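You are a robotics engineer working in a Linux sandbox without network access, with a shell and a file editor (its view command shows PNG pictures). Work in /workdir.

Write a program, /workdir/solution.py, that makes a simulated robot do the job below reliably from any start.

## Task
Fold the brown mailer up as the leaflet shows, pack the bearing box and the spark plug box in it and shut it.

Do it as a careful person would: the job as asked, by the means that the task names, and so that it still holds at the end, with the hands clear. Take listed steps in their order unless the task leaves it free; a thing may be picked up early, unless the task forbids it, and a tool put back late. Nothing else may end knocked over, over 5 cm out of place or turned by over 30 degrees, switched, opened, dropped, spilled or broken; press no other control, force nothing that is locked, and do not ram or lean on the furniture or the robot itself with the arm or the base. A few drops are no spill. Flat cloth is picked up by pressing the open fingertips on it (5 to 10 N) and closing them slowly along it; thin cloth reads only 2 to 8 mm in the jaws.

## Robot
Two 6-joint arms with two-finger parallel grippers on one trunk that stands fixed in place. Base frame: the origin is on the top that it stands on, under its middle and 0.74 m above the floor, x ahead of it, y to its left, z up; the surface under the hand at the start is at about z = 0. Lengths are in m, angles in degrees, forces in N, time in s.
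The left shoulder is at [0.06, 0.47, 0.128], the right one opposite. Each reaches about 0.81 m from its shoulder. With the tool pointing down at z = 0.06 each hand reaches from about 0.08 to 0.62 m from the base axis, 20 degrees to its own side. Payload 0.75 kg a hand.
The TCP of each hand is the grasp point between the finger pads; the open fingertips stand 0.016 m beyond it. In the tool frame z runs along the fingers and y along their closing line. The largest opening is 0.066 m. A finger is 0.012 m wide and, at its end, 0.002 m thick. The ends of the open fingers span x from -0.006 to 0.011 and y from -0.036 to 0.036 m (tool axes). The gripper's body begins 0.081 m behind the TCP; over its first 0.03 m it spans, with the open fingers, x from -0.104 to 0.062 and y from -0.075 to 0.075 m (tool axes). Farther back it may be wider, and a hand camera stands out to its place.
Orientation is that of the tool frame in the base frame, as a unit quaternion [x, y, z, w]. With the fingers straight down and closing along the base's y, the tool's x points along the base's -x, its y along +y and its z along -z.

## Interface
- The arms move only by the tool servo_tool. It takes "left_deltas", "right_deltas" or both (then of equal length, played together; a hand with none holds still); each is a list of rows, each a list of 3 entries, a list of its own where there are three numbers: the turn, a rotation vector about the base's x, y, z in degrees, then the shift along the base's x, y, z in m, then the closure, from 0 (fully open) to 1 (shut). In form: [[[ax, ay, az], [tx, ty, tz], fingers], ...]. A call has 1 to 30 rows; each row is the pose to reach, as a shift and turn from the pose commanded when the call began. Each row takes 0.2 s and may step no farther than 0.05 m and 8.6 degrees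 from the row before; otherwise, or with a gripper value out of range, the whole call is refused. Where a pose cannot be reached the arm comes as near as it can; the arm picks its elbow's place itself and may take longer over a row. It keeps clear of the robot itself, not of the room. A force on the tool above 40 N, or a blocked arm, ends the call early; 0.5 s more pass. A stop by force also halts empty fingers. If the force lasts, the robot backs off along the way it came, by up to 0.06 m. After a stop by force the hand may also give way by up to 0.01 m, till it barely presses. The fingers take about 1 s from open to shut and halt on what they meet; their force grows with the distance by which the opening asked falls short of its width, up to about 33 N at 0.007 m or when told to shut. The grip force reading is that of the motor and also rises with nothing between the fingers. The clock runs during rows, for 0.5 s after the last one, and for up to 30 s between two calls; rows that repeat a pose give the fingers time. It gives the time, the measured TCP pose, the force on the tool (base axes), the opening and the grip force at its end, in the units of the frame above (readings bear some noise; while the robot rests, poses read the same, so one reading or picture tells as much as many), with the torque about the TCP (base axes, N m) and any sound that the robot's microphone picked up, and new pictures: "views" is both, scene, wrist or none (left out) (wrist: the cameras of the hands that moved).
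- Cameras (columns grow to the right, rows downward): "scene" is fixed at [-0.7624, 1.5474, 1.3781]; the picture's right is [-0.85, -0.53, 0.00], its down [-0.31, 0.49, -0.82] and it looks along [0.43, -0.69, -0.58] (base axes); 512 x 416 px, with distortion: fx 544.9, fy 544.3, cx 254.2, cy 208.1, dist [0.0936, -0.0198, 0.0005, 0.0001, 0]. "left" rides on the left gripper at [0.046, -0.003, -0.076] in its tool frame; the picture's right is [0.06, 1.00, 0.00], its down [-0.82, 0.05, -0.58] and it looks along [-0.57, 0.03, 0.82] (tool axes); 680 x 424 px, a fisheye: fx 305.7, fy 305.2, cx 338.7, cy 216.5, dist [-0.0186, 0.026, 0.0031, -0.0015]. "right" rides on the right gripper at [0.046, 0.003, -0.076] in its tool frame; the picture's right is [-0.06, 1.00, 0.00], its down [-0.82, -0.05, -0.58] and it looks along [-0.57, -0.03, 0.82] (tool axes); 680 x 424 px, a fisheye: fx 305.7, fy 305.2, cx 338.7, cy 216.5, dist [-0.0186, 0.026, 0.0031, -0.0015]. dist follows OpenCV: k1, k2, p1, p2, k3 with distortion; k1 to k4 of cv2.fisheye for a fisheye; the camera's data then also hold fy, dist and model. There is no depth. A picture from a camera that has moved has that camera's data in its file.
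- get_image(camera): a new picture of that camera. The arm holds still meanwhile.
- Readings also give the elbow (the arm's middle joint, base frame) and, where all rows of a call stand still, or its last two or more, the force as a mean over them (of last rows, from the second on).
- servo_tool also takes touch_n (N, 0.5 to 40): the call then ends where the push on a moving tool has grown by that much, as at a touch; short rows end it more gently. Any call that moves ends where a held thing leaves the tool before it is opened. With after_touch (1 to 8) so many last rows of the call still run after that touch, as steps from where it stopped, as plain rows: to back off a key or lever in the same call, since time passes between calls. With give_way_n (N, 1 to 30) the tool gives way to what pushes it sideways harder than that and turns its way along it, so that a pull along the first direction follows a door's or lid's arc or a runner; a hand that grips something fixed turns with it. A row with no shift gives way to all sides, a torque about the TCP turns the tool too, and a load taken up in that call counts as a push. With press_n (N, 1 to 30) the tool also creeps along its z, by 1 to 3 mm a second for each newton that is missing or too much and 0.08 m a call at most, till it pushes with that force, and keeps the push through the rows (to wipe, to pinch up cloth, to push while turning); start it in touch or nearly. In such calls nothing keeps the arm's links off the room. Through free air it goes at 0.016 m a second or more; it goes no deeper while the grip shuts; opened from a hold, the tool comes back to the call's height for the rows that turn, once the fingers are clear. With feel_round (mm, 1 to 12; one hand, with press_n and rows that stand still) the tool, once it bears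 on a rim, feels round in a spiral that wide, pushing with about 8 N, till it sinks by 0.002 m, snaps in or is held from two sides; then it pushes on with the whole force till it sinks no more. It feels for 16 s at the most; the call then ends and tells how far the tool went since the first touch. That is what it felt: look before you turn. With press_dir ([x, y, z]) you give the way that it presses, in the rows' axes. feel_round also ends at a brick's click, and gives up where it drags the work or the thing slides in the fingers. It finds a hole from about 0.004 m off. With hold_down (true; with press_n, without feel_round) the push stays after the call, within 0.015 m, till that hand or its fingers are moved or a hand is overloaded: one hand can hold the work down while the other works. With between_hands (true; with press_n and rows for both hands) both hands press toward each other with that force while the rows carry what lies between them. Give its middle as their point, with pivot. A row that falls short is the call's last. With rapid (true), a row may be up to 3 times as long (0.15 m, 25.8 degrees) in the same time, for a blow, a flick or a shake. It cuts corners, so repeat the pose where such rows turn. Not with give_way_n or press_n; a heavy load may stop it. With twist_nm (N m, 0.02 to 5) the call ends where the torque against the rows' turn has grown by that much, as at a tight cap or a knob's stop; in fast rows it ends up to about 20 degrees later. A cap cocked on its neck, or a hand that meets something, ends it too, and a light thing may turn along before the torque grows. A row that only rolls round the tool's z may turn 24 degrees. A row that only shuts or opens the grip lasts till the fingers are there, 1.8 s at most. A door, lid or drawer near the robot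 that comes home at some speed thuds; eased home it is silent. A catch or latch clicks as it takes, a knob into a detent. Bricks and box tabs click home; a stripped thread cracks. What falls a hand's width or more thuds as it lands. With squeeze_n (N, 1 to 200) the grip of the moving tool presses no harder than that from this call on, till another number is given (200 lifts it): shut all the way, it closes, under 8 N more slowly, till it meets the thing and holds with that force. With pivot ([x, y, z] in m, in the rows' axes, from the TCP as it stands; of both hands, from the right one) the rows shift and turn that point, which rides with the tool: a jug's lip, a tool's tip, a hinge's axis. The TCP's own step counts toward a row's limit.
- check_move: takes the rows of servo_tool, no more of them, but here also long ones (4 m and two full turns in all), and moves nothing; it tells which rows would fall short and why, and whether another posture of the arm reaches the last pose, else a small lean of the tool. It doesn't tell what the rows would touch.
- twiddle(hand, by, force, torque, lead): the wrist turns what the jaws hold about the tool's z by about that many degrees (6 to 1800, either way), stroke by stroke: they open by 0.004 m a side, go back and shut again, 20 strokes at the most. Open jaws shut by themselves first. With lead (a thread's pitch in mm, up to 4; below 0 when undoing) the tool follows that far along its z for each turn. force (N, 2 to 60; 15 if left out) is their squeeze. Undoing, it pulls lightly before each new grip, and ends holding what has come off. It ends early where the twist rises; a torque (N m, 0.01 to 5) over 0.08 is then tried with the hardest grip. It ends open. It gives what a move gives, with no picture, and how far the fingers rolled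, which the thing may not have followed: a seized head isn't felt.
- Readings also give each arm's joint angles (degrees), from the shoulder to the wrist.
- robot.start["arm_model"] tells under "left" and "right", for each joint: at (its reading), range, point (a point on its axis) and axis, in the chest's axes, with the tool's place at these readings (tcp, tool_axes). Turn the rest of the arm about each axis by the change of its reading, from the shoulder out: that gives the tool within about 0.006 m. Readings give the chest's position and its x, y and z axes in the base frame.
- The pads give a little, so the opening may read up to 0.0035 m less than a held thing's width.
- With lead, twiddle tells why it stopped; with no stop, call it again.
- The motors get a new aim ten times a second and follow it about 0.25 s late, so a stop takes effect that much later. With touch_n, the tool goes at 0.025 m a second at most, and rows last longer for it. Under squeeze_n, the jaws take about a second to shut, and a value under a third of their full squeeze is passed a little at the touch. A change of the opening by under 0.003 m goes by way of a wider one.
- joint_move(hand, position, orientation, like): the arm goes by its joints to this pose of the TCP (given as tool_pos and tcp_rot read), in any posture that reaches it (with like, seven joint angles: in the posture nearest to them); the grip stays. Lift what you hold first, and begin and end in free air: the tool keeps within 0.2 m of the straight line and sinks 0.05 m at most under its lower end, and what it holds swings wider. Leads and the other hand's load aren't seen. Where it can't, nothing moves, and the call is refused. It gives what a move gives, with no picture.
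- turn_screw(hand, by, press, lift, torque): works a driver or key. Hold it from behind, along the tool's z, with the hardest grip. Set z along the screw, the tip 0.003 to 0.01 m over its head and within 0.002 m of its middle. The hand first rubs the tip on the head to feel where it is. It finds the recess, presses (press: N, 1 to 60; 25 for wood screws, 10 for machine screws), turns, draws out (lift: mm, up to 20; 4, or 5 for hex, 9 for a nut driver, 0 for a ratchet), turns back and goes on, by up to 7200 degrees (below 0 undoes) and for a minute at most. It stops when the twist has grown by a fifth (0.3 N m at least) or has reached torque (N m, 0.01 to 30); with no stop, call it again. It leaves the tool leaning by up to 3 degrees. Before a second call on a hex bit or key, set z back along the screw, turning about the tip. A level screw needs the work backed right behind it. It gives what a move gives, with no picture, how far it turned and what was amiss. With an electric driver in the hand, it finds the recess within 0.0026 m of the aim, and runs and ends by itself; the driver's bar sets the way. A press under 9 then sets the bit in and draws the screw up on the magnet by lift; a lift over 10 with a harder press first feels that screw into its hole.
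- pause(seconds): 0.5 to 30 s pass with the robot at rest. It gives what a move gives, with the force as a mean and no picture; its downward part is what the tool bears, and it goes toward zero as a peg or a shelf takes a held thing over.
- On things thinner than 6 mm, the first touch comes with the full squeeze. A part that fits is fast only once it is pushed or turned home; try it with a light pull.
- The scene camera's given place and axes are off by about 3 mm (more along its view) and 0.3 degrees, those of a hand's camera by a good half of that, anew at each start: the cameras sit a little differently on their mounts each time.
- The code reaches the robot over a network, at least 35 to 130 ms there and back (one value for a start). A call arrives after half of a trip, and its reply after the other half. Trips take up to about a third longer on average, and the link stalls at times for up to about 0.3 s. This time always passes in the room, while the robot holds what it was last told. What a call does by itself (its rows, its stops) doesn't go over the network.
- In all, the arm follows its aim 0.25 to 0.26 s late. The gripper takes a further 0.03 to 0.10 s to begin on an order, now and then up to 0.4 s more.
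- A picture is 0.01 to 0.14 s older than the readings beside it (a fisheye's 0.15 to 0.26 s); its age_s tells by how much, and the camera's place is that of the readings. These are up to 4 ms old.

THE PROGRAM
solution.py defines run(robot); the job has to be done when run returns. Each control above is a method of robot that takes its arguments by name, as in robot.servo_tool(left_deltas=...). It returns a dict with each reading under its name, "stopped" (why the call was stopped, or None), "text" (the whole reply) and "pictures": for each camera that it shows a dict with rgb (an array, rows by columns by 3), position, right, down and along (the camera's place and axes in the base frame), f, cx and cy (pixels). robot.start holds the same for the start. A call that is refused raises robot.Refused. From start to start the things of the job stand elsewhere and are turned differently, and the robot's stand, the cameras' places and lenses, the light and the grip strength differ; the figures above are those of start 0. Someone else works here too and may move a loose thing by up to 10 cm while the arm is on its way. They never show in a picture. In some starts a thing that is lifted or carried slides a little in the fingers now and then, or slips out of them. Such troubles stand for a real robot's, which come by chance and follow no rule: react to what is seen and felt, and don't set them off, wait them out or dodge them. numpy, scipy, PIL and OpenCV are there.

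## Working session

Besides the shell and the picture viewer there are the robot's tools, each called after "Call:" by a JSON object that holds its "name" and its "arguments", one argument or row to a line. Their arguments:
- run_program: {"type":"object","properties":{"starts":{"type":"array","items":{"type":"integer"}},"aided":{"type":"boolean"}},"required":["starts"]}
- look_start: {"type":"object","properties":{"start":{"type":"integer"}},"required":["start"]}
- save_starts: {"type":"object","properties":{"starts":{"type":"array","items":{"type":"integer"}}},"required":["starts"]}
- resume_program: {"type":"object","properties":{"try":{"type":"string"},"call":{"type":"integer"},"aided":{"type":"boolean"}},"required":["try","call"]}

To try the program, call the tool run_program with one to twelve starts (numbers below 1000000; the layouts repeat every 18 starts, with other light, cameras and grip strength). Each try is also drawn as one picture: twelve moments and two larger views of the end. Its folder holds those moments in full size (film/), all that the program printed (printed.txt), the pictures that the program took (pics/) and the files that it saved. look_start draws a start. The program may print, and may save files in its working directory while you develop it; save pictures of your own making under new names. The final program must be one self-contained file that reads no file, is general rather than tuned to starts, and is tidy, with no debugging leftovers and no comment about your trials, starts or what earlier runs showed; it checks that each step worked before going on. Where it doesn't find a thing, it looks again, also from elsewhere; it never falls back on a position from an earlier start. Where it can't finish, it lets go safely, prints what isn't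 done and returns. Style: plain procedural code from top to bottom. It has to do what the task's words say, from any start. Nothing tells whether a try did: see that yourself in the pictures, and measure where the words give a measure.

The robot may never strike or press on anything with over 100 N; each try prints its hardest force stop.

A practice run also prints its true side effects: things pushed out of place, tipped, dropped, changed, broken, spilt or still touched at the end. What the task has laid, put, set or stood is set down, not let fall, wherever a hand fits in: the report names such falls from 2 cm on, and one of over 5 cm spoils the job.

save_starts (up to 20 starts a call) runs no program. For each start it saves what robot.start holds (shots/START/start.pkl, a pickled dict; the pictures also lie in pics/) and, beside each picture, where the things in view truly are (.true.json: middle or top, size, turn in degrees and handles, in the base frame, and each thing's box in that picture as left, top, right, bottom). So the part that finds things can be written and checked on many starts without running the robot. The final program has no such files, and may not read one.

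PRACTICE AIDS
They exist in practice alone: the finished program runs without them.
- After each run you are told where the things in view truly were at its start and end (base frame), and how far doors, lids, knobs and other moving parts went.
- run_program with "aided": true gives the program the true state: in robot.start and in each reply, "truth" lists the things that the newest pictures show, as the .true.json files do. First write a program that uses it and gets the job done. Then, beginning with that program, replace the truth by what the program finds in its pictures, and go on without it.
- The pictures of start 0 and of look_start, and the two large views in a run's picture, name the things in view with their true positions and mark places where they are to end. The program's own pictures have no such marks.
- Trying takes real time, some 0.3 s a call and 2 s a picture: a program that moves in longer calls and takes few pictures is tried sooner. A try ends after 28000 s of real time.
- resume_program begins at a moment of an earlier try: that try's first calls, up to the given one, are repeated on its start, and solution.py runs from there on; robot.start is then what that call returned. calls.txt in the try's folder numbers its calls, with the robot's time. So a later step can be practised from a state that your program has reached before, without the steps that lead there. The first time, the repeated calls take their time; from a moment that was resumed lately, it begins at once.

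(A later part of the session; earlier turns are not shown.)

```bash
cd /workdir; cat src/30_sight.py src/32_mailer_sight.py src/33_box_sight.py
```

```text
# ---------------------------------------------------------------- pictures

FINGER_OUTLINE = np.array([(10.6, 46, 1), (9.1, 33, 16), (-1.2, 33, 16), (-7.4, 34.9, 1)]) / 1000    # an open fingertip
BENCH_COLOUR = np.array([0.85, 1.0, 0.95])     # its red, green and blue in white light


def project(picture, pose, points):
    """The pixels at which a hand's camera with this pose sees points."""
    x, y, z = np.moveaxis((points - pose[:3, 3]) @ pose[:3, :3], -1, 0)
    side = np.hypot(x, y) + 1e-12
    angle = np.minimum(np.arctan2(side, z), 1.6)
    scale = angle * np.polyval([*picture["dist"][::-1], 1], angle ** 2) / side
    return np.stack([picture["f"] * x * scale + picture["cx"], picture["fy"] * y * scale + picture["cy"]], axis=-1)


def blurred(image, width):
    return cv2.GaussianBlur(np.float32(image), (0, 0), width)


def balance_for(rgb):
    """The gains that take a camera's colour cast out of its pictures and make the green bench as bright as 100."""
    pixels = blurred(rgb, 2).reshape(-1, 3) + 4
    pixels = pixels[(pixels[:, 1] > 50) & (pixels[:, 1] > 0.92 * pixels[:, 2])]
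    red = pixels[:, 0] / pixels[:, 1]
    return 100 * BENCH_COLOUR / np.median(pixels[red < np.percentile(red, 3) * 1.06], axis=0)


def sort_pixels(picture):
    """Add to a picture its colours, and for each pixel a vote: 1 for card, 0 where the robot or a box is in the way, else -1."""
    colours = (blurred(picture["rgb"], 0.8) + 4) * np.float32(S[picture["camera"]]["balance"])
    red, green, blue = np.moveaxis(np.log(blurred(colours, 0.8)), -1, 0)
    red, yellow, light = red - green, green - blue, np.log(colours.mean(axis=2))
    card = (red + 0.5 * yellow > 0.15) & (red > 0.06 + 0.12 * yellow) & (red < yellow + 0.12) & (yellow < 0.65)
    hidden = np.uint8((light < np.log(68)) & (red > -0.1) & ~card)
    hidden = cv2.morphologyEx(cv2.medianBlur(hidden, 5), cv2.MORPH_OPEN, np.ones((5, 5)))
    ring = 0.052 * np.array([(np.cos(a), np.sin(a), 0) for a in np.arange(12) * np.pi / 6])
    for z in np.arange(0, 0.3, 0.03):          # the mast
        outline = project(picture, picture["pose"], np.vstack([ring + Z * z, ring + Z * (z + 0.03)]))
        cv2.fillConvexPoly(hidden, cv2.convexHull(np.int32(outline)), 1)
    for name in BOXES.keys() & S.keys():
        outline = project(picture, picture["pose"], box_corners(name, S[name], 0.005))
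        cv2.fillConvexPoly(hidden, cv2.convexHull(np.int32(outline)), 1)
    picture.update(colours=colours, light=light, red=colours[..., 0] - colours[..., 1],
                   votes=np.float32(np.where(card, 1, np.where(hidden, 0, -1))))
    return picture


def sample(image, pixels):
    return cv2.remap(image, np.float32(pixels), None, cv2.INTER_LINEAR)


def normals_of(pixels, ahead):
    along = ahead - pixels
    return along[:, ::-1] * (1, -1) / (np.linalg.norm(along, axis=1, keepdims=True) + 1e-9)


def across(image, pixels, normals, steps):
    """For each pixel, a row of the image's values along its normal."""
    return sample(image, pixels[:, None] + normals[:, None] * np.asarray(steps)[:, None])


def peaks(strength, steps):
    """For each row of strength, the step at which it peaks and the peak's height."""
    height = strength.max(axis=1)
    near = np.abs(np.arange(len(steps)) - strength.argmax(axis=1)[:, None]) < 5
    weight = near * np.maximum(strength - 0.5 * height[:, None], 0) + 1e-12
    return weight @ steps / weight.sum(axis=1), height


def fit(misses, begin, likely, spread, tolerance, rounds=3):
    """The values near begin that make misses(values) small, with little regard for those beyond the tolerance.
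    spread tells how far each may well lie from its likely value."""
    values, steps = np.array(begin, float), np.diag(spread)[spread > 0]
    first = misses(values)
    J = np.array([misses(values + 1e-3 * step) - first for step in steps]) / 1e-3
    for k in range(rounds):
        miss_now = misses(values) if k else first
        weighted = J / (1 + (miss_now / tolerance) ** 2)
        off = (values - likely)[spread > 0] / spread[spread > 0]
        values -= np.linalg.solve(weighted @ J.T + np.eye(len(J)), weighted @ miss_now + off) @ steps
    return values


def fit_mount(hand, pictures):
    """Correct the place of a hand's camera by where it sees the fingertips, which are dark in every picture."""
    brightest = blurred(np.max([picture["rgb"].mean(axis=2) for picture in pictures], axis=0), 0.7)
    outlines = (FINGER_OUTLINE, FINGER_OUTLINE[::-1] * (1, -1, 1))
    points, ahead = (np.concatenate([np.linspace(a + (b - a) * begin, a + (b - a) * (begin + 0.6), 10)
                                     for outline in outlines for a, b in zip(outline, outline[1:])]) for begin in (0.2, 0.21))
    shift = np.zeros(3)

    def seen(shift, points):
        return project(pictures[0], frame(p=shift) @ S[hand]["mount"], points)

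    for reach in (16, 8, 3):
        pixels, steps = seen(shift, points), np.arange(-reach, reach + 0.1, 0.5)
        normals = normals_of(pixels, seen(shift, ahead))
        inside, outside = (across(brightest, pixels, normals, steps + side) for side in (1, -1))
        found = pixels + normals * peaks(outside - inside, steps)[0][:, None]
        shift = fit(lambda shift: ((seen(shift, points) - found) * normals).sum(axis=1), shift, 0, np.full(3, 0.003), reach / 4)
    S[hand]["mount"] = frame(p=shift) @ S[hand]["mount"]


# ---------------------------------------------------------------- the mailer in pictures
# A guess is one array: the mailer's x, y and turn, its flaps' angles, and corrections to each picture's joint angles.

FLAPS = list(PANELS)[1:]
ANGLES = slice(3, 3 + len(FLAPS))


def list_edges():
    """Points along all outlines, each with its panel's number, the way out and the length that it stands for."""
    rows = []
    for number, (_, _, _, outline) in enumerate(PANELS.values()):
        outline = np.array(outline, float)
        sense = np.sign(cv2.contourArea(np.float32(outline), True))
        for a, b in zip(outline, np.roll(outline, -1, axis=0)):
            count = int(np.linalg.norm(b - a) / 7.01)
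            rows += [(number, *a + (b - a) * (k + 0.5) / count, *unit(b - a)[::-1] * (sense, -sense))
                     for k in range(count)]
    rows = np.array(rows)
    return rows[:, 0].astype(int), np.insert(rows[:, 1:3], 2, CARD / 2, axis=1), np.insert(rows[:, 3:], 2, 0, axis=1)


def draw_blank():
    """The flat blank at two dots a millimetre, each dot holding its panel's number."""
    chart = np.full((1200, 1200), 255, np.uint8)
    for number, (_, _, _, outline) in enumerate(PANELS.values()):
        cv2.fillPoly(chart, [np.int32(np.round(np.multiply(outline, 2) + 600))], number)
    return chart


EDGE_PANEL, EDGE_POINT, EDGE_OUT = list_edges()
CHART = draw_blank()
OUTLINES = [np.concatenate([np.linspace((*a, CARD / 2), (*b, CARD / 2), int(np.hypot(*np.subtract(a, b)) / 30) + 1, False)
                            for a, b in zip(outline, outline[1:] + outline[:1])]) for _, _, _, outline in PANELS.values()]


def guess_now(pictures):
    M = S["M"]
    return np.r_[M[:2, 3], np.arctan2(M[1, 0], M[0, 0]), [S["angles"][flap] for flap in FLAPS], np.zeros(6 * len(pictures))]


def lying_at(x, y, heading):
    return frame(turn(Z * heading), (x, y, 0))


def unfold_guess(pictures, guess):
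    """The panels' frames and the cameras' poses in the mailer's frame (mm)."""
    cameras = []
    for picture, correction in zip(pictures, guess[ANGLES.stop:].reshape(-1, 6)):
        arm = S[picture["camera"]]
        pose = forward(arm, picture["q"] + arm["offset"] + correction)[0] @ arm["mount"]
        cameras.append(inverse(lying_at(*guess[:3])) @ pose)
        cameras[-1][:3, 3] *= 1000
    return np.array(list(panel_frames(dict(zip(FLAPS, guess[ANGLES]))).values())), cameras


def moved_with(frames, points):
    return np.einsum("nij,nj->ni", frames[:, :3, :3], points) + frames[:, :3, 3]


def first_hit(frames, eye, points):
    """How far (mm) beyond each point the ray from the eye through it first meets card."""
    begin = np.einsum("kji,kj->ki", frames[:, :3, :3], eye - frames[:, :3, 3])[:, None]
    rays = (points - eye) @ frames[:, :3, :3]
    share = (np.array([0.3, CARD - 0.3])[:, None, None] - begin[..., 2]) / (rays[..., 2] + 1e-9)
    u, v = (np.clip(2 * (begin[..., k] + share * rays[..., k]) + 600.5, 0, 1199).astype(int) for k in (0, 1))
    hit = (CHART[v, u] == np.arange(len(frames))[:, None]) & (share > 0)
    return (np.where(hit, share, 9).min(axis=(0, 1)) - 1) * np.linalg.norm(points - eye, axis=1)


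def visible_edges(picture, frames, camera):
    """The edges that should show in a picture, where card ends or hides card that lies farther off."""
    T, eye = frames[EDGE_PANEL], camera[:3, 3]
    middle, out = moved_with(T, EDGE_POINT), np.einsum("nij,nj->ni", T[:, :3, :3], EDGE_OUT)
    along = np.cross(T[:, :3, 2], out)
    aside = np.cross(along, middle - eye)
    aside *= (np.sign((aside * out).sum(axis=1)) / np.linalg.norm(aside, axis=1))[:, None]
    flat = EDGE_POINT + np.outer(np.sign((aside * T[:, :3, 2]).sum(axis=1)), Z * CARD / 2)
    points = moved_with(T, flat)
    before, behind = first_hit(frames, eye, np.vstack([points - 0.7 * aside, points + 2.5 * aside])).reshape(2, -1)
    keep = (before > -9) & (behind > 9)
    pixels, ahead, beside = project(picture, camera, np.array([points, points + along, points + aside])[:, keep])
    normals = normals_of(pixels, ahead)
    normals *= np.sign(((beside - pixels) * normals).sum(axis=1))[:, None]
    return dict(panel=EDGE_PANEL[keep], flat=flat[keep], pixels=pixels, normals=normals, alone=behind[keep] > 300,
                length=7 * np.linalg.norm(ahead - pixels, axis=1))


def covered(picture, frames, camera):
    """The votes of the pixels that the mailer should cover."""
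    mask = np.zeros(picture["votes"].shape, np.uint8)
    pixels = project(picture, camera, np.concatenate([apply(T, outline) for T, outline in zip(frames, OUTLINES)]))
    for outline in np.split(np.int32(8 * pixels), np.cumsum([len(outline) for outline in OUTLINES])[:-1]):
        cv2.fillPoly(mask, [outline], 1, shift=3)
    return picture["votes"][mask > 0]


def shading_steps(picture, edges, steps):
    """How sharply the light changes, within card, at these steps across each edge."""
    lights, votes = ([across(picture[key], edges["pixels"], edges["normals"], steps + side * width) for side in (-1, 1)]
                     for key, width in (("light", 1.5), ("votes", 3)))
    return np.abs(lights[0] - lights[1]) * (np.minimum(*votes) > 0.5)


def merit(pictures, guess, with_edges):
    """How well a guess explains the pictures, in pixels."""
    frames, cameras = unfold_guess(pictures, guess)
    total = 0
    for picture, camera in zip(pictures, cameras):
        total += covered(picture, frames, camera).sum()
        if with_edges:
            edges = visible_edges(picture, frames, camera)
            sharp = shading_steps(picture, edges, np.array([-3, -1.5, 0, 1.5])).max(axis=1)
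            total += 8 * ((np.minimum(sharp / 0.2, 1) - 0.4) * (sharp > 0) * edges["length"] * ~edges["alone"]).sum()
    return total


def best_of(pictures, guess, changes, with_edges=False):
    return max((guess + change for change in changes), key=lambda guess: merit(pictures, guess, with_edges))


def climb(pictures, guess, ways, sizes):
    """Shift a guess along these ways, in ever smaller steps, while it covers more card."""
    best = merit(pictures, guess, False)
    for size in sizes:
        for way in [*ways] * 2:
            for step in (size * way, -size * way):
                while (better := merit(pictures, guess + step, False)) > best:
                    guess, best = guess + step, better
    return guess


def match_edges(picture, frames, camera, reach):
    """The visible edges with the pixels at which they are found, and the trust put in each."""
    edges, steps = visible_edges(picture, frames, camera), np.arange(-reach, reach + 0.1, 0.5)
    red, votes = ([across(picture[key], edges["pixels"], edges["normals"], steps + side * width) for side in (-1, 1)]
                  for key, width in (("red", 1), ("votes", 3.5)))
    ends = (red[0] - red[1]) / 20 * (votes[0] > 0.5) * (votes[1] < -0.5)
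    strength = np.where(edges["alone"][:, None], ends, shading_steps(picture, edges, steps) * 2)
    off, height = peaks(strength * np.exp(-0.5 * (steps / reach) ** 2), steps)
    edges.update(found=edges["pixels"] + edges["normals"] * off[:, None], off=off,
                 trust=(height > 0.2) * np.where(edges["alone"], 0.6, 0.2))
    return edges


def refine(pictures, guess, likely, spread, reaches):
    """Fit a guess to the edges found within each of these reaches (pixels) in turn."""
    def misses(guess):
        frames, cameras = unfold_guess(pictures, guess)
        return np.concatenate([
            ((project(picture, camera, moved_with(frames[edges["panel"]], edges["flat"])) - edges["found"])
             * edges["normals"]).sum(axis=1) * edges["trust"] for picture, camera, edges in zip(pictures, cameras, matches)])

    for reach in reaches:
        frames, cameras = unfold_guess(pictures, guess)
        matches = [match_edges(picture, frames, camera, reach) for picture, camera in zip(pictures, cameras)]
        guess = fit(misses, guess, likely, spread, reach / 8)
    return guess, matches


def placing_ways(guess):
    """Changes of a guess by a millimetre, or by as much turn about the blank's middle."""
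    ways = np.zeros((3, len(guess)))
    middle = turn(Z * guess[2]) @ MIDDLE
    ways[:, :3] = np.array([(1, 0, 0), (0, 1, 0), (6 * middle[1], -6 * middle[0], 6)]) / 1000
    return ways


def search_widely(pictures, guess, turns):
    """The best place for the mailer, from seeds all over the bench in front of the robot."""
    seeds = []
    for heading in guess[2] + np.radians(turns):
        places = [np.r_[np.subtract((x, y), (turn(Z * heading) @ MIDDLE)[:2]), heading, guess[3:]]
                  for x in np.arange(0.05, 0.4, 0.06) for y in np.arange(-0.18, 0.2, 0.06)]
        seed = best_of(pictures, 0, places)
        seeds.append(climb(pictures, seed, placing_ways(seed), (20, 8)))
    return best_of(pictures, 0, seeds)


def place_camera(picture):
    """Where the camera of a picture of the flat blank was, however far off its arm's readings are."""
    likely = guess_now([picture])
    spread = np.r_[np.zeros(ANGLES.stop), np.radians([3, 2, 2, 3, 3, 3])]
    guess = climb([picture], likely, np.diag(spread)[ANGLES.stop:], (0.6, 0.3, 0.15))
    guess, (edges,) = refine([picture], guess, likely, 3 * spread, (24, 16, 10, 6, 3, 3))
    picture["seen from"] = unfold_guess([picture], guess)[1][0]
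    return ((edges["trust"] > 0) & (np.abs(edges["off"]) < 1)).sum() > max(50, 0.8 * (edges["trust"] > 0).sum())


def find_blank(pictures):
    S["M"] = lying_at(0, 0, 0)
    S["M"] = lying_at(*search_widely(pictures, guess_now(pictures), np.arange(0, 360, 30))[:3])


def fit_offsets(pictures):
    """Find how far each joint's reading is off, and where the blank lies, from pictures taken in different postures."""
    marks = np.array([(u, v, 0) for u in (-100, 100) for v in (-60, 140)])

    def misses(values):
        found = []
        for picture in pictures:
            arm, offset = S[picture["camera"]], values[3:].reshape(2, 6)[HANDS.index(picture["camera"])]
            camera = forward(arm, picture["q"] + offset)[0] @ arm["mount"]
            found.append(1000 * apply(inverse(camera) @ lying_at(*values[:3]), marks / 1000)
                         - apply(inverse(picture["seen from"]), marks))
        return np.ravel(found) / 2

    values = likely = np.r_[guess_now([])[:3], np.zeros(12)]
    for tolerance in (20, 5, 2):
        values = fit(misses, values, likely, np.r_[0.1, 0.1, 0.3, np.radians([1.2, 1, 1, 2.5, 2.5, 2.5] * 2)], tolerance)
    S["M"] = lying_at(*values[:3])
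    for hand, offset in zip(HANDS, values[3:].reshape(2, 6)):
        S[hand]["offset"] = offset
        S[hand]["goal"] = forward(S[hand], S[hand]["wanted"] + offset)[0]
    return misses(values).reshape(len(pictures),-1)*2


def bending_way(guess, changes):
    way = np.zeros(len(guess))
    way[ANGLES] = [changes.get(flap, 0) for flap in FLAPS]
    return way


def scan_flaps(pictures, guess, flaps, changes, doubt):
    """Try these changes (degrees) on each flap in turn: with the flaps that hang on it, and with those turning back."""
    for flap in flaps:
        angle = guess[ANGLES][FLAPS.index(flap)]
        child = next((other for other in flaps if PANELS[other][0] == flap and "ear" not in other), None)
        for counter in (0, 1.5) if child else (0,):
            way = bending_way(guess, {flap: 1, child: -counter})
            tried = [change for change in changes if -20 * (PANELS[flap][0] != "base") - 1 < angle + change < 130]
            change = max(tried + [0], key=lambda change: merit(pictures, guess + change * way, True) - doubt * abs(change) ** 0.7)
            guess, angle = guess + change * way, angle + change
    return guess


def fit_mailer(pictures, guess, moved):
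    """Fit the mailer, starting from a guess. Keep the result and say so if it agrees with the pictures."""
    frames = unfold_guess([], guess)[0]
    tilted = [flap for flap, T in zip(FLAPS, frames[1:]) if T[2, 2] < 0.998]
    loose = [flap for flap in FLAPS if flap not in S["fast"] and (flap in tilted or flap in moved and "top" not in flap)]
    guess = scan_flaps(pictures, guess, [flap for flap in loose if flap in moved], np.arange(-96, 97, 6), 15)
    guess = climb(pictures, guess, placing_ways(guess), (4, 2))
    guess = scan_flaps(pictures, guess, loose, (-14, -8, -4, 4, 8, 14), 30)
    spread = np.r_[0.02, 0.02, 0.1, [6.0 * (flap in loose) for flap in FLAPS], np.full(6 * len(pictures), 0.004)]
    guess, matches = refine(pictures, guess, guess, spread, (10, 6, 4, 3))
    frames, cameras = unfold_guess(pictures, guess)
    votes = np.concatenate([covered(picture, frames, camera) for picture, camera in zip(pictures, cameras)])
    close = np.concatenate([np.abs(edges["off"][edges["alone"] & (edges["trust"] > 0)]) < 1.2 for edges in matches])
    S['fit']=(guess,(votes < 0).sum() / (votes > 0).sum(),close.sum(),len(close))
    if (votes < 0).sum() > 0.07 * (votes > 0).sum() or close.sum() < max(50 * len(pictures), 0.8 * len(close)):
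        return False
    S.update(M=lying_at(*guess[:3]), angles=dict(zip(FLAPS, guess[ANGLES])))
    return True


def follow_mailer(pictures, expected):
    guess = guess_now(pictures)
    hoped = bending_way(guess, {flap: angle - S["angles"][flap] for flap, angle in expected.items()})
    guess = climb(pictures, guess + hoped, placing_ways(guess), (8, 3))
    if hoped.any():
        guess = best_of(pictures, guess, np.outer(np.arange(-1, 0.35, 0.1), hoped), True)
    return fit_mailer(pictures, guess, expected)


def recover_mailer(pictures, expected):
    """Seek the mailer all over the bench."""
    guess = guess_now(pictures)
    hoped = bending_way(guess, {flap: angle - S["angles"][flap] for flap, angle in expected.items()})
    guess = best_of(pictures, 0, [search_widely(pictures, guess + share * hoped, np.arange(-60, 61, 30)) for share in (0, 1)])
    guess = scan_flaps(pictures, guess, [flap for flap in expected if flap not in S["fast"]], np.arange(-96, 97, 8), 40)
    return fit_mailer(pictures, climb(pictures, guess, placing_ways(guess), (8, 3)), expected)


# ---------------------------------------------------------------- the two boxes in pictures

BOXES = {"bearing box": np.array([0.052, 0.052, 0.018]), "spark plug box": np.array([0.088, 0.024, 0.021])}


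def box_corners(name, T, margin=0):
    corners = np.array([(x, y, z) for z in (0, 1) for x in (-0.5, 0.5) for y in (-0.5, 0.5)])
    return apply(T, corners * (BOXES[name] + np.multiply(margin, (2, 2, 1))))


def patches_of(name, picture):
    """The outlines of what has this box's colour: blue for the bearing, yellow for the spark plug."""
    red, green, blue = np.moveaxis(np.log(picture["colours"]), -1, 0)
    if name == "bearing box":
        coloured = (blue - green > 0.16) & (blue - red > 0.3)
    else:
        coloured = (green - blue > 0.42 + red - green) & (np.abs(red - green - 0.07) < 0.18) & (green > np.log(35))
    coloured = cv2.morphologyEx(cv2.medianBlur(np.uint8(coloured), 3), cv2.MORPH_CLOSE, np.ones((7, 7)))
    outlines = cv2.findContours(coloured, cv2.RETR_EXTERNAL, cv2.CHAIN_APPROX_SIMPLE)[0]
    return [cv2.convexHull(np.float32(outline)) for outline in outlines if cv2.contourArea(outline) > 350]


def point_under(picture, pixel, height):
    """The point at this height that shows at a pixel."""
    lens = np.array([(picture["f"], 0, picture["cx"]), (0, picture["fy"], picture["cy"]), (0, 0, 1)])
    flat = cv2.fisheye.undistortPoints(np.reshape(pixel, (1, 1, 2)).astype(float), lens, np.array(picture["dist"]))
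    ray = picture["pose"][:3, :3] @ [*flat.ravel(), 1]
    return picture["pose"][:3, 3] + ray * (height - picture["pose"][2, 3]) / min(ray[2], -1e-3)


def fit_box(name, picture, patch):
    """The pose at which a box looks most like a patch, and the share of their pixels that the two have in common."""
    def unlike(values):
        corners = box_corners(name, lying_at(*values * (0.001, 0.001, 0.03)))
        outline = cv2.convexHull(np.float32(project(picture, picture["pose"], corners)))
        common = cv2.intersectConvexConvex(outline, patch)[0]
        return -common / (cv2.contourArea(outline) + cv2.contourArea(patch) - common)

    x, y, _ = 1000 * point_under(picture, cv2.minAreaRect(patch)[0], BOXES[name][2] / 2)
    if not (-150 < x < 480 and abs(y) < 580):
        return 0, None
    begin = min((np.array([x, y, heading]) for heading in range(0, 105, 5)), key=unlike)
    best = minimize(unlike, begin, method="Nelder-Mead",
                    options=dict(initial_simplex=begin + 3 * np.eye(4, 3), xatol=0.1, fatol=1e-3))
    return -best.fun, lying_at(*best.x * (0.001, 0.001, 0.03))


def find_box(name, pictures):
    """Note where a box lies if these pictures show all of it, and tell whether they do."""
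    found = [(cv2.contourArea(patch), *fit_box(name, picture, patch))
             for picture in pictures for patch in patches_of(name, picture)]
    S['found']=found
    found = [option for option in found if option[1] > 0.8]
    if found:
        S[name] = max(found, key=lambda option: option[0] * option[1] ** 8)[2]
    return bool(found)
```

```bash
cd /workdir; cat src/35_look.py src/40_hands.py; ls src; cat dev/aided.py dev/spy.py dev/main.py dev/devlib.py dev/b.sh
```

```text
# ---------------------------------------------------------------- looking

EYE = (0.15, 0.23, 0.27)                       # for the left hand; the right one mirrors it
VIEWS = [(EYE, 0), ((0.27, 0.25, 0.3), 15), ((0.12, 0.2, 0.33), -20)]
CALIBRATION_EYES = [(EYE, 0), ((0.29, 0.21, 0.22), 25), ((0.2, 0.22, 0.17), -35), ((0.12, 0.2, 0.21), 40)]
BOX_VIEWS = [((0.13, 0.28, 0.3), (0.25, 0.3, 0)), ((0.22, 0.26, 0.3), (0.05, 0.28, 0)), (EYE, (0.25, 0.02, 0)),
             ((0.2, 0.38, 0.28), (0.3, 0.42, 0)), ((0.16, 0.2, 0.3), (0.02, 0.14, 0))]


def own_side(hand, point):
    return np.multiply(point, (1, -SIDE[hand], 1))


def viewing(hand, eye, target, roll=0):
    """The tool's pose when its camera looks from eye at target."""
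    along = unit(target - eye)
    down = unit(Z - along * along[2])
    R = np.column_stack([np.cross(down, along), down, along]) @ turn(Z * np.radians(roll) * SIDE[hand])
    return frame(R, eye) @ inverse(S[hand]["mount"])


def take_pictures(poses):
    play({hand: route(hand, pose, OPEN_WIDTH) for hand, pose in poses.items()}, rest=1)
    return [photograph(hand) for hand in poses]


def photograph(hand):
    picture = S["robot"].get_image(camera=hand)["pictures"][hand]
    return sort_pixels(dict(picture, camera=hand, q=S[hand]["q"], pose=where(hand) @ S[hand]["mount"]))


def look(expected=None, spot=(0, 10, 30)):
    """Measure where the mailer lies and how its flaps stand. Those in expected have just been moved to about these angles."""
    for eye, roll in VIEWS:
        target = apply(S["M"], np.divide(spot, 1000))
        pictures = take_pictures({hand: viewing(hand, own_side(hand, eye), target, roll) for hand in HANDS})
        if follow_mailer(pictures, expected or {}) or recover_mailer(pictures, expected or {}):
            return
    if not recover_mailer(pictures, dict(S["angles"])):
        raise Failed("the mailer is not seen in any shape that it should have")


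def look_again():
    """Look, and doubt the flaps that were last worked on."""
    look({flap: S["angles"][flap] for flap in S["worked"]})


def calibrate():
    pictures = []
    for eye, roll in CALIBRATION_EYES:
        target = apply(S["M"], MIDDLE) if pictures else np.array([0.16, 0, 0])
        pictures += take_pictures({hand: viewing(hand, own_side(hand, eye), target, roll) for hand in HANDS})
        if len(pictures) == 2:
            find_blank(pictures)
    for hand in HANDS:
        fit_mount(hand, [picture for picture in pictures if picture["camera"] == hand])
    fit_offsets([picture for picture in pictures if place_camera(picture)])
    return pictures


def find_boxes(names=BOXES):
    missing = list(names)
    for eye, target in BOX_VIEWS:
        pictures = take_pictures({hand: viewing(hand, own_side(hand, eye), own_side(hand, target)) for hand in HANDS})
        missing = [name for name in missing if not find_box(name, pictures)]
        if not missing:
            return
    raise Failed("find the " + " and the ".join(missing))


def look_at_box(name, hand):
    if not find_box(name, [photograph(hand)]):
        find_boxes([name])


# ---------------------------------------------------------------- poses about the mailer (mm, degrees, its frame)

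def other(hand):
    return HANDS[hand == "left"]


def pointing(hand, out, back, camera):
    """A tool pointing down whose body leans to the hand's own side and to the back.
    Its camera stands at a bearing from that side toward the back."""
    s, bearing = SIDE[hand], np.radians(camera)
    along = [-s * np.tan(np.radians(out)), -np.tan(np.radians(back)), -1]
    return tool_pose(np.zeros(3), along, np.array([s * np.cos(bearing), np.sin(bearing), 0]))[:3, :3]


def facing(out, lean, camera, pitch=0):
    """A tool pointing down whose fingers close along out. It leans toward out and pitches away from its camera."""
    across = np.cross(Z, out)
    R = tool_pose(np.zeros(3), -out * np.tan(np.radians(lean)) - Z, across * np.sign(across @ camera))[:3, :3]
    return R @ turn(Y * np.radians(pitch))


def tip_at(point, R, toward=-Z, opening=0.0, base=None):
    """The pose whose fingertips reach just to this point in the direction toward."""
    half = np.array([5.75, opening * 500 + 2, 0])
    middle = np.asarray(point, float) - toward * (np.abs(toward @ R) @ half)
    return (S["M"] if base is None else base) @ frame(R, (middle - R @ [2.75, 0, 1000 * TIP]) / 1000)


def finger_at(point, R, side, opening):
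    """The pose that has the end of the finger on this side at the point."""
    end = [2.75, np.sign(side @ R[:, 1]) * (opening * 500 + 1), 1000 * TIP]
    return S["M"] @ frame(R, (np.asarray(point, float) - R @ end) / 1000)


def backed(pose, by):
    return pose @ frame(p=-Z * by / 1000)


def above(hand, pose, height):
    """This far (mm) back from a pose, and not so near the arm's own foot that the elbow must lean back."""
    pose = backed(pose, height)
    away = (pose[:3, 3] - S[hand]["points"][0]) * (1, 1, 0)
    return frame(p=unit(away) * max(0, 0.19 - np.linalg.norm(away)) * height / 100) @ pose


def raised(pose, by):
    return frame(p=Z * by / 1000) @ pose


def pushing(pose, force):
    """A stop at which the fingertips exert this force (N)."""
    return pose, S["M"][:3, :3] @ force


def flap_frame(flap, changes):
    """Where a flap lies when these angles differ from those last seen."""
    return panel_frames({**S["angles"], **changes})[flap]


def side_angles(hand, outer, top, inner):
    return {hand + " outer wall": outer, hand + " wall top": top, hand + " inner wall": inner}


def push_stop(flap, spot, changes, R, force, off=0):
    """The stop at which the shut fingertips push on a spot of a flap's outer face, or stand off it."""
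    T = flap_frame(flap, changes)
    return pushing(tip_at(apply(T, [*spot, -off]), R, T[:3, 2]), T[:3, 2] * force)


def finger_stop(flap, spot, changes, R, side, opening, force, off=0):
    """The stop at which one of the open fingers pushes on a spot of a flap's outer face, or stands off it."""
    T = flap_frame(flap, changes)
    return (*pushing(finger_at(apply(T, [*spot, -off]), R, side, opening), T[:3, 2] * force), opening)


def hook_stop(flap, edge, out, changes, R, force, depth=18):
    """The stop at which a finger reaches so deep under a flap's edge: on its pad, or with its end on the face."""
    T = flap_frame(flap, changes)
    way = R[:, 2] if R[:, 2] @ T[:3, 2] < 0 else T[:3, :3] @ -out
    opening = np.interp(T[2, 2], (0.3, 0.7), (0.03, 0.064))
    return (*pushing(finger_at(apply(T, [*edge, 0]) + way * depth, R, out, opening), T[:3, 2] * force), opening)


def wall_stop(hand, v, z, pitch, force=0, lean=0, opening=0.0095, u=94.8):
    """The stop at which the fingers straddle a side wall, the outer one at u, and press downward."""
    s = SIDE[hand]
    return pushing(finger_at((s * u, v, z), facing(s * X, lean, Y, pitch), s * X, opening), -Z * force)


def flap_grasp(hand, flap, spot, changes, slant):
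    """The pose that has a flap of the lid between the fingers, which point toward the lid's crease and inward."""
    s, slant, T = SIDE[hand], np.radians(slant), flap_frame(flap, changes)
    R = T[:3, :3] @ tool_pose(np.zeros(3), [-s * np.sin(slant), -np.cos(slant), 0], s * X)[:3, :3]
    return S["M"] @ frame(R, (apply(T, [*spot, CARD / 2]) - R @ [2.75, 0, 1000 * TIP]) / 1000)


# ---------------------------------------------------------------- holding the mailer and letting go

def hold_down(hand, point, R, force=18, opening=0.0):
    pose = tip_at(point, R, opening=opening)
    travel(hand, backed(pose, 100), opening)
    move(hand, backed(pose, 10), step=0.015)
    settle(hand)
    move(hand, pose, pushing(pose, -Z * force), step=0.003)


def hold_base(hand):
    hold_down(hand, (27 * SIDE[hand], 2, CARD), pointing(hand, 19, -18, 98))


def hold_flat_side(hand):
    hold_down(hand, (150 * SIDE[hand], 0, CARD), pointing(hand, 44, 0, 0), opening=0.064)


def let_go(hand, by=100):
    pose = S[hand]["goal"]
    play({hand: fill(hand, [pose, raised(pose, 8)], 0.004)})
    move(hand, backed(raised(pose, 8), by), step=0.02)


def hold_wall(hand):
    """Pinch this hand's finished side wall and press it on the bench."""
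    pose = wall_stop(hand, -25, 44, 16)[0]
    travel(hand, raised(pose, 76), 0.04)
    move(hand, pose, step=0.012)
    settle(hand)
    move(hand, pose, opening=0.0, rest=4)
    move(hand, pushing(pose, -Z * 10), step=0.003)


def release_wall(hand):
    pose = S[hand]["goal"]
    move(hand, pose)
    move(hand, pose, opening=0.035, rest=4)
    move(hand, raised(pose, 75), step=0.015)


def step_away(hand, way, by):
    move(hand, frame(p=S["M"][:3, :3] @ unit(way) * by / 1000) @ S[hand]["goal"], step=0.008)


def withdraw():
    """Slacken both hands, part their fingers and draw them back out of the work."""
    for hand in HANDS:
        start_afresh(hand)
    for hand in HANDS:
        for way in (partial(above, hand), raised):
            pose = raised(S[hand]["goal"], 4)
            try:
                move(hand, pose, step=0.002, opening=S[hand]["opening"])
                move(hand, pose, opening=min(max(S[hand]["opening"] + 0.01, 0.025), OPEN_WIDTH), rest=3)
                move(hand, way(pose, 110 if pose[2, 3] < 0.16 else 50 * (pose[2, 3] < 0.22)), step=0.012)
                break
            except Failed as trouble:
                print("drawing back:", trouble)
10_motion.py
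20_mailer.py
30_sight.py
32_mailer_sight.py
33_box_sight.py
35_look.py
40_hands.py
50_job.py
# log sight against truth (works without truth as well)
def sight_line(tag,ok):
    M=S['M']; f=S.get('fit') or (0,0,0,0); A=true_angles(); out=[]; n0=S['robot']._calls
    for n,a in S['angles'].items():
        fresh=n in A and n0-TRUTH[n]['call']<3; t=A[n] if fresh else a
        if abs(t-SHOWN.get(n,0))>3 or abs(t-a)>7:
            SHOWN[n]=t; out.append(f'{short(n)}={a:.0f}'+(f'/{t:.0f}' if abs(t-a)>2.5 else '' if fresh or not A else '?'))
    e=''
    if 'brown mailer' in TRUTH and n0-TRUTH['brown mailer']['call']<3 and max(map(abs,A.values()),default=0)>-1:
        t=TRUTH['brown mailer']; D=inverse(true_frame(t))@M; e=f" e({D[0,3]*1000:.0f},{D[1,3]*1000:.0f},{np.degrees(turn_vector(D[:3,:3])[2]):.1f})"+(f" TILT{t['tilt']}" if t['tilt']>2 else '')
    log(f"  {'' if ok else 'BAD '}{tag} n={n0} t={S['reply']['time']:.0f} ({M[0,3]*1000:.0f},{M[1,3]*1000:.0f},{np.degrees(np.arctan2(M[1,0],M[0,0])):.0f}){e} [{f[1]*100:.0f}% {f[2]}/{f[3]}] "+' '.join(out))
_follow,_recover,_find_box,_calibrate=follow_mailer,recover_mailer,find_box,calibrate
def follow_mailer(pictures,expected):
    record('follow',pictures,expected); ok=_follow(pictures,expected); sight_line(caller(),ok); return ok
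def recover_mailer(pictures,expected):
    ok=_recover(pictures,expected); sight_line('RECOVER',ok); return ok
def find_box(name,pictures):
    record('box',pictures,name); ok=_find_box(name,pictures); t=TRUTH.get(name); e=''
    if ok:
        T=S[name]; e=f"({T[0,3]*1000:.0f},{T[1,3]*1000:.0f},{np.degrees(np.arctan2(T[1,0],T[0,0])):.0f})"
        if t and S['robot']._calls-t['call']<3: e+=f" e({(T[0,3]-t['centre'][0])*1000:.0f},{(T[1,3]-t['centre'][1])*1000:.0f},{(np.degrees(np.arctan2(T[1,0],T[0,0]))-t['yaw']+45)%90-45:.0f})"+(f" TILT{t['tilt']}" if t['tilt']>2 else '')
    if ok or caller()!='find_boxes' or 'box' in str([f.name for f in __import__('traceback').extract_stack() if f.name=='look_at_box']): log('   ',caller(),short(name),S['robot']._calls,e or 'NOT FOUND',[round(float(f[1]),2) for f in S['found']])
    return ok
# truth after each move of chosen steps
SPY={'roll_side':'wall','raise_side':'wall','raise_front_wall':'lid','prise_lid':'lid','erect_back_wall':'lid','shut_lid':'lid','bend_wing':'lid','flatten_wing':'lid','bend_tuck':'lid'}
_move=move
def move(hand,*a,**k):
    _move(hand,*a,**k); fr=sys._getframe(1); name=fr.f_code.co_name; I=lambda v:' '.join('%d'%round(x) for x in v)
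    if DRY: return
    r=S['reply']; F=lambda h:I(S['M'][:3,:3].T@r[h+'_contact_force'])
    if name in SPY and TRUTH and not(len(a)==1 and not isinstance(a[0],tuple) and k.get('step',1)>0.011 and 'opening' not in k):
        side=fr.f_locals.get('hand',hand); S['robot'].get_image(camera=hand); A=true_angles(); t=TRUTH['brown mailer']
        tip=1000*apply(inverse(S['M'])@where(hand),[0.00275,0,TIP]); rel=1000*apply(inverse(S['M']),t['centre'])
        ks=[side+' outer wall',side+' wall top',side+' inner wall',side+' front ear',side+' back ear','front wall','back wall','lid'] if SPY[name]=='wall' else ['lid','tuck flap','left lid wing','right lid wing','front wall','back wall']
        log(f"      .{name[:7]} {hand[0]}{S['robot']._calls} [{I(A.get(n,0) for n in ks)}] tip {I(tip)} F {F(hand)} op {r[hand+'_opening']*1000:.0f}/{r[hand+'_finger_force']:.0f} M {I(rel)} t{t['tilt']}")

CAP=3300
_carry_out=carry_out
def carry_out(what,done,step,*a):
    def logged(*a):
        if time.time()-T0>CAP: raise RuntimeError('cap')
        n=S['robot']._calls; checkpoint(str(n)); log('>',what,step.__name__,'ck',n); step(*a)
    _carry_out(what,done,logged,*a)
_set_up=set_up_arms
def set_up_arms(robot): _set_up(Counter(robot,0))
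_run=run
def run(robot):
    import traceback
    try: globals().get('experiment',_run)(robot)
    except Exception:
        log(''.join(l for l in traceback.format_exc().splitlines(True) if not l.strip().startswith(('~','^')))[-1200:])
    log('END',S['robot']._calls,'real',round(time.time()-T0),'cpu',round(time.process_time()))
    pickle.dump((ALL,{h:S[h] for h in HANDS}),open('all.pkl','wb'))

# ---------------------------------------------------------------- DEV
import pickle, os, sys, time, builtins
np.set_printoptions(suppress=True, linewidth=200, precision=3)
T0=time.time(); RECORD=[]; ALL=[]; TRUTH={}; DRY=False; STAGE=[0]
def log(*a):
    with open('log.txt','a') as f: builtins.print(*a,file=f)
def print(*a,**k):
    if not DRY: log('!!',*a)
    builtins.print(*a,**k)
def short(n): return ''.join(w[0] for w in n.split()) if ' ' in n else n
def true_frame(t): return frame(turn(Z*np.radians(t['yaw'])),np.array(t['centre'])-[0,0,t['size'][2]/2 if 'box' in t['name'] else t['centre'][2]])
def true_angles(): return {n:t['now'] for n,t in TRUTH.items() if 'now' in t}
class Counter:
    def __init__(s,r,n): s._r=r; s._calls=n; s.start=r.start; s.Refused=r.Refused; s.take(r.start)
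    def take(s,out):
        for t in out.get('truth',[]): TRUTH[t['name'].replace('brown mailer ','')]=dict(t,call=s._calls)
    def __getattr__(s,k):
        f=getattr(s._r,k)
        def g(**kw):
            out=f(**kw); s._calls+=1; s.take(out)
            fr=sys._getframe(1); names=[]
            while fr and len(names)<7: names.append(f'{fr.f_code.co_name}:{fr.f_lineno}'); fr=fr.f_back
            ALL.append((s._calls,k,names,{h:S[h]['goal'] for h in HANDS},S.get('M'),{a:b for a,b in out.items() if a not in('pictures','truth','text')}))
            if out.get('heard') or out.get('stopped'): log('   ',s._calls,out.get('heard') or '',(out.get('stopped') or '')[:110])
            return out
        return g
def checkpoint(name):
    d={k:v for k,v in S.items() if k not in('robot','reply')}; d['calls']=S['robot']._calls; d['TRUTH']=dict(TRUTH)
    pickle.dump(d,open(f'ck_{name}.pkl','wb'))
def restore(robot,run,name):
    d=pickle.load(open(f'/workdir/runs/{run}/ck_{name}.pkl','rb')); TRUTH.update(d.pop('TRUTH')); S.update(d); S['robot']=Counter(robot,d['calls']); S['reply']=robot.start
def state_line(tag,A,M):
    return f"{tag} n={S['robot']._calls} t={S['reply']['time']:.0f} r={time.time()-T0:.0f} ({M[0,3]*1000:.0f},{M[1,3]*1000:.0f},{np.degrees(np.arctan2(M[1,0],M[0,0])):.0f}) "+' '.join(f'{short(n)}={a:.0f}' for n,a in A.items() if abs(a-SHOWN.get(n,0))>2.5 and not SHOWN.update({n:a}))
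SHOWN={}
def caller():
    fr=sys._getframe(2)
    while fr.f_code.co_name in('look','look_again','record'): fr=fr.f_back
    return fr.f_code.co_name
def record(kind,pictures,*args):
    slim=[{k:(cv2.imencode('.png',v)[1] if k=='rgb' else v) for k,v in p.items() if k not in('colours','light','red','votes')} for p in pictures]
    st={k:(dict(v) if isinstance(v,dict) else v) for k,v in S.items() if k not in('robot','reply')}
    pickle.dump(dict(kind=kind,tag=caller(),pictures=slim,args=args,S=st,truth=dict(TRUTH),call=S['robot']._calls),open(f"rec_{S['robot']._calls:04d}_{len(RECORD):03d}.pkl",'wb')); RECORD.append(1)
#!/bin/bash
# b.sh extra files...
cd /workdir; cat src/*.py dev/devlib.py "$@" dev/main.py > solution.py; python3 -m py_compile solution.py
```

```bash
cd /workdir; grep -n "flatten" -A14 runs/074_start0/log.txt | head -120
```

```text
109:> fold the right lid wing flatten_wing ck 489
110:      .flatten r496 [-1 -1 0 60 91 86] tip 119 75 119 F 2 -2 0 op 66/0 M 4 0 2 t0
111:      .flatten r498 [-3 -1 0 123 91 86] tip 65 65 120 F 3 -2 0 op 66/0 M 4 0 2 t0
112-    499  stopped in row 17 (right hand): the held thing left the tool; the commanded pose is now the measured one
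113:      .flatten r502 [0 -1 0 162 91 86] tip 47 59 117 F 2 -2 0 op 16/2 M 4 0 2 t0
114:      .flatten r505 [-1 -1 0 96 91 86] tip 46 36 116 F -4 2 -1 op 64/0 M 4 0 2 t0
115:  flatten_wing n=512 t=1183 (255,-4,-90) e(-4,-0,0.3) [2% 339/352] lid=1? rlw=94
116-> fold the left lid wing bend_wing ck 512
117-      .bend_wi l522 [1 -1 1 96 91 86] tip -113 64 129 F -3 -2 -2 op 4/0 M 4 0 2 t0
118-      .bend_wi l525 [-4 -1 107 96 91 86] tip -70 40 130 F -4 -1 -1 op 5/2 M 4 0 4 t1
119-      .bend_wi l528 [-2 -1 60 96 91 86] tip -94 39 125 F 0 0 -3 op 12/0 M 4 0 2 t0
120-      .bend_wi l530 [-2 -1 60 96 91 86] tip -94 39 125 F 6 2 -1 op 30/0 M 4 0 2 t0
121-  bend_wing n=537 t=1233 (255,-3,-90) e(-4,0,0.2) [2% 355/369] lid=-2? llw=60
122:> fold the left lid wing flatten_wing ck 537
123:      .flatten l544 [-2 0 60 96 91 86] tip -119 76 120 F -1 1 1 op 66/0 M 3 1 2 t0
124:      .flatten l546 [-3 0 124 96 91 86] tip -64 67 121 F 0 4 2 op 66/0 M 3 1 2 t0
125:      .flatten l548 [-5 0 129 96 91 86] tip -45 57 114 F 2 -2 0 op 43/30 M 4 5 2 t0
126:      .flatten l551 [3 0 76 96 91 86] tip -48 38 114 F 1 2 -3 op 64/1 M 3 3 2 t0
127:  flatten_wing n=558 t=1281 (256,-1,-90) e(-4,-0,0.8) [2% 352/360] lid=2? llw=77
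128:> fold the left lid wing flatten_wing ck 558
129:      .flatten l565 [2 0 76 96 91 86] tip -110 63 118 F -2 0 0 op 64/0 M 3 0 2 t0
130:      .flatten l567 [-2 0 123 96 91 86] tip -64 64 120 F 0 4 1 op 64/1 M 3 0 2 t0
131:      .flatten l569 [-4 0 124 96 91 86] tip -46 54 114 F 2 -3 0 op 46/30 M 4 4 2 t0
132:      .flatten l572 [5 0 76 96 91 86] tip -47 34 115 F 2 5 -2 op 64/0 M 3 2 2 t0
133:  flatten_wing n=579 t=1329 (255,1,-90) e(-4,-0,1.0) [2% 347/358] 
134:> fold the left lid wing flatten_wing ck 579
135:      .flatten l587 [2 0 76 96 91 86] tip -110 62 120 F -1 0 0 op 64/0 M 2 0 2 t0
136:      .flatten l589 [-2 0 124 96 91 86] tip -65 63 119 F -2 0 -1 op 64/0 M 2 0 2 t0
137:      .flatten l591 [-4 0 124 96 91 86] tip -46 53 115 F 3 1 0 op 46/30 M 4 4 2 t0
138:      .flatten l594 [5 0 76 96 91 86] tip -47 34 115 F 1 3 -3 op 64/0 M 3 2 2 t0
139:  flatten_wing n=601 t=1378 (254,3,-90) e(-4,0,0.2) [2% 348/360] 
140:> fold the left lid wing flatten_wing ck 601
141:      .flatten l608 [2 0 76 96 91 86] tip -110 62 119 F -1 0 1 op 64/0 M 3 0 2 t0
142:      .flatten l610 [-2 0 123 96 91 86] tip -65 63 119 F -4 -5 -2 op 64/0 M 3 0 2 t0
143:      .flatten l612 [-3 0 124 96 91 86] tip -46 53 116 F 3 -2 0 op 46/28 M 5 4 2 t0
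144:      .flatten l615 [6 0 76 96 91 86] tip -47 34 115 F 5 7 -3 op 64/0 M 4 2 2 t0
145:  flatten_wing n=622 t=1427 (253,4,-90) e(-4,-1,0.5) [2% 350/362] 
146-!! Not done, with all that follows it: fold the left lid wing
147-END 628 real 1626 cpu 31
```

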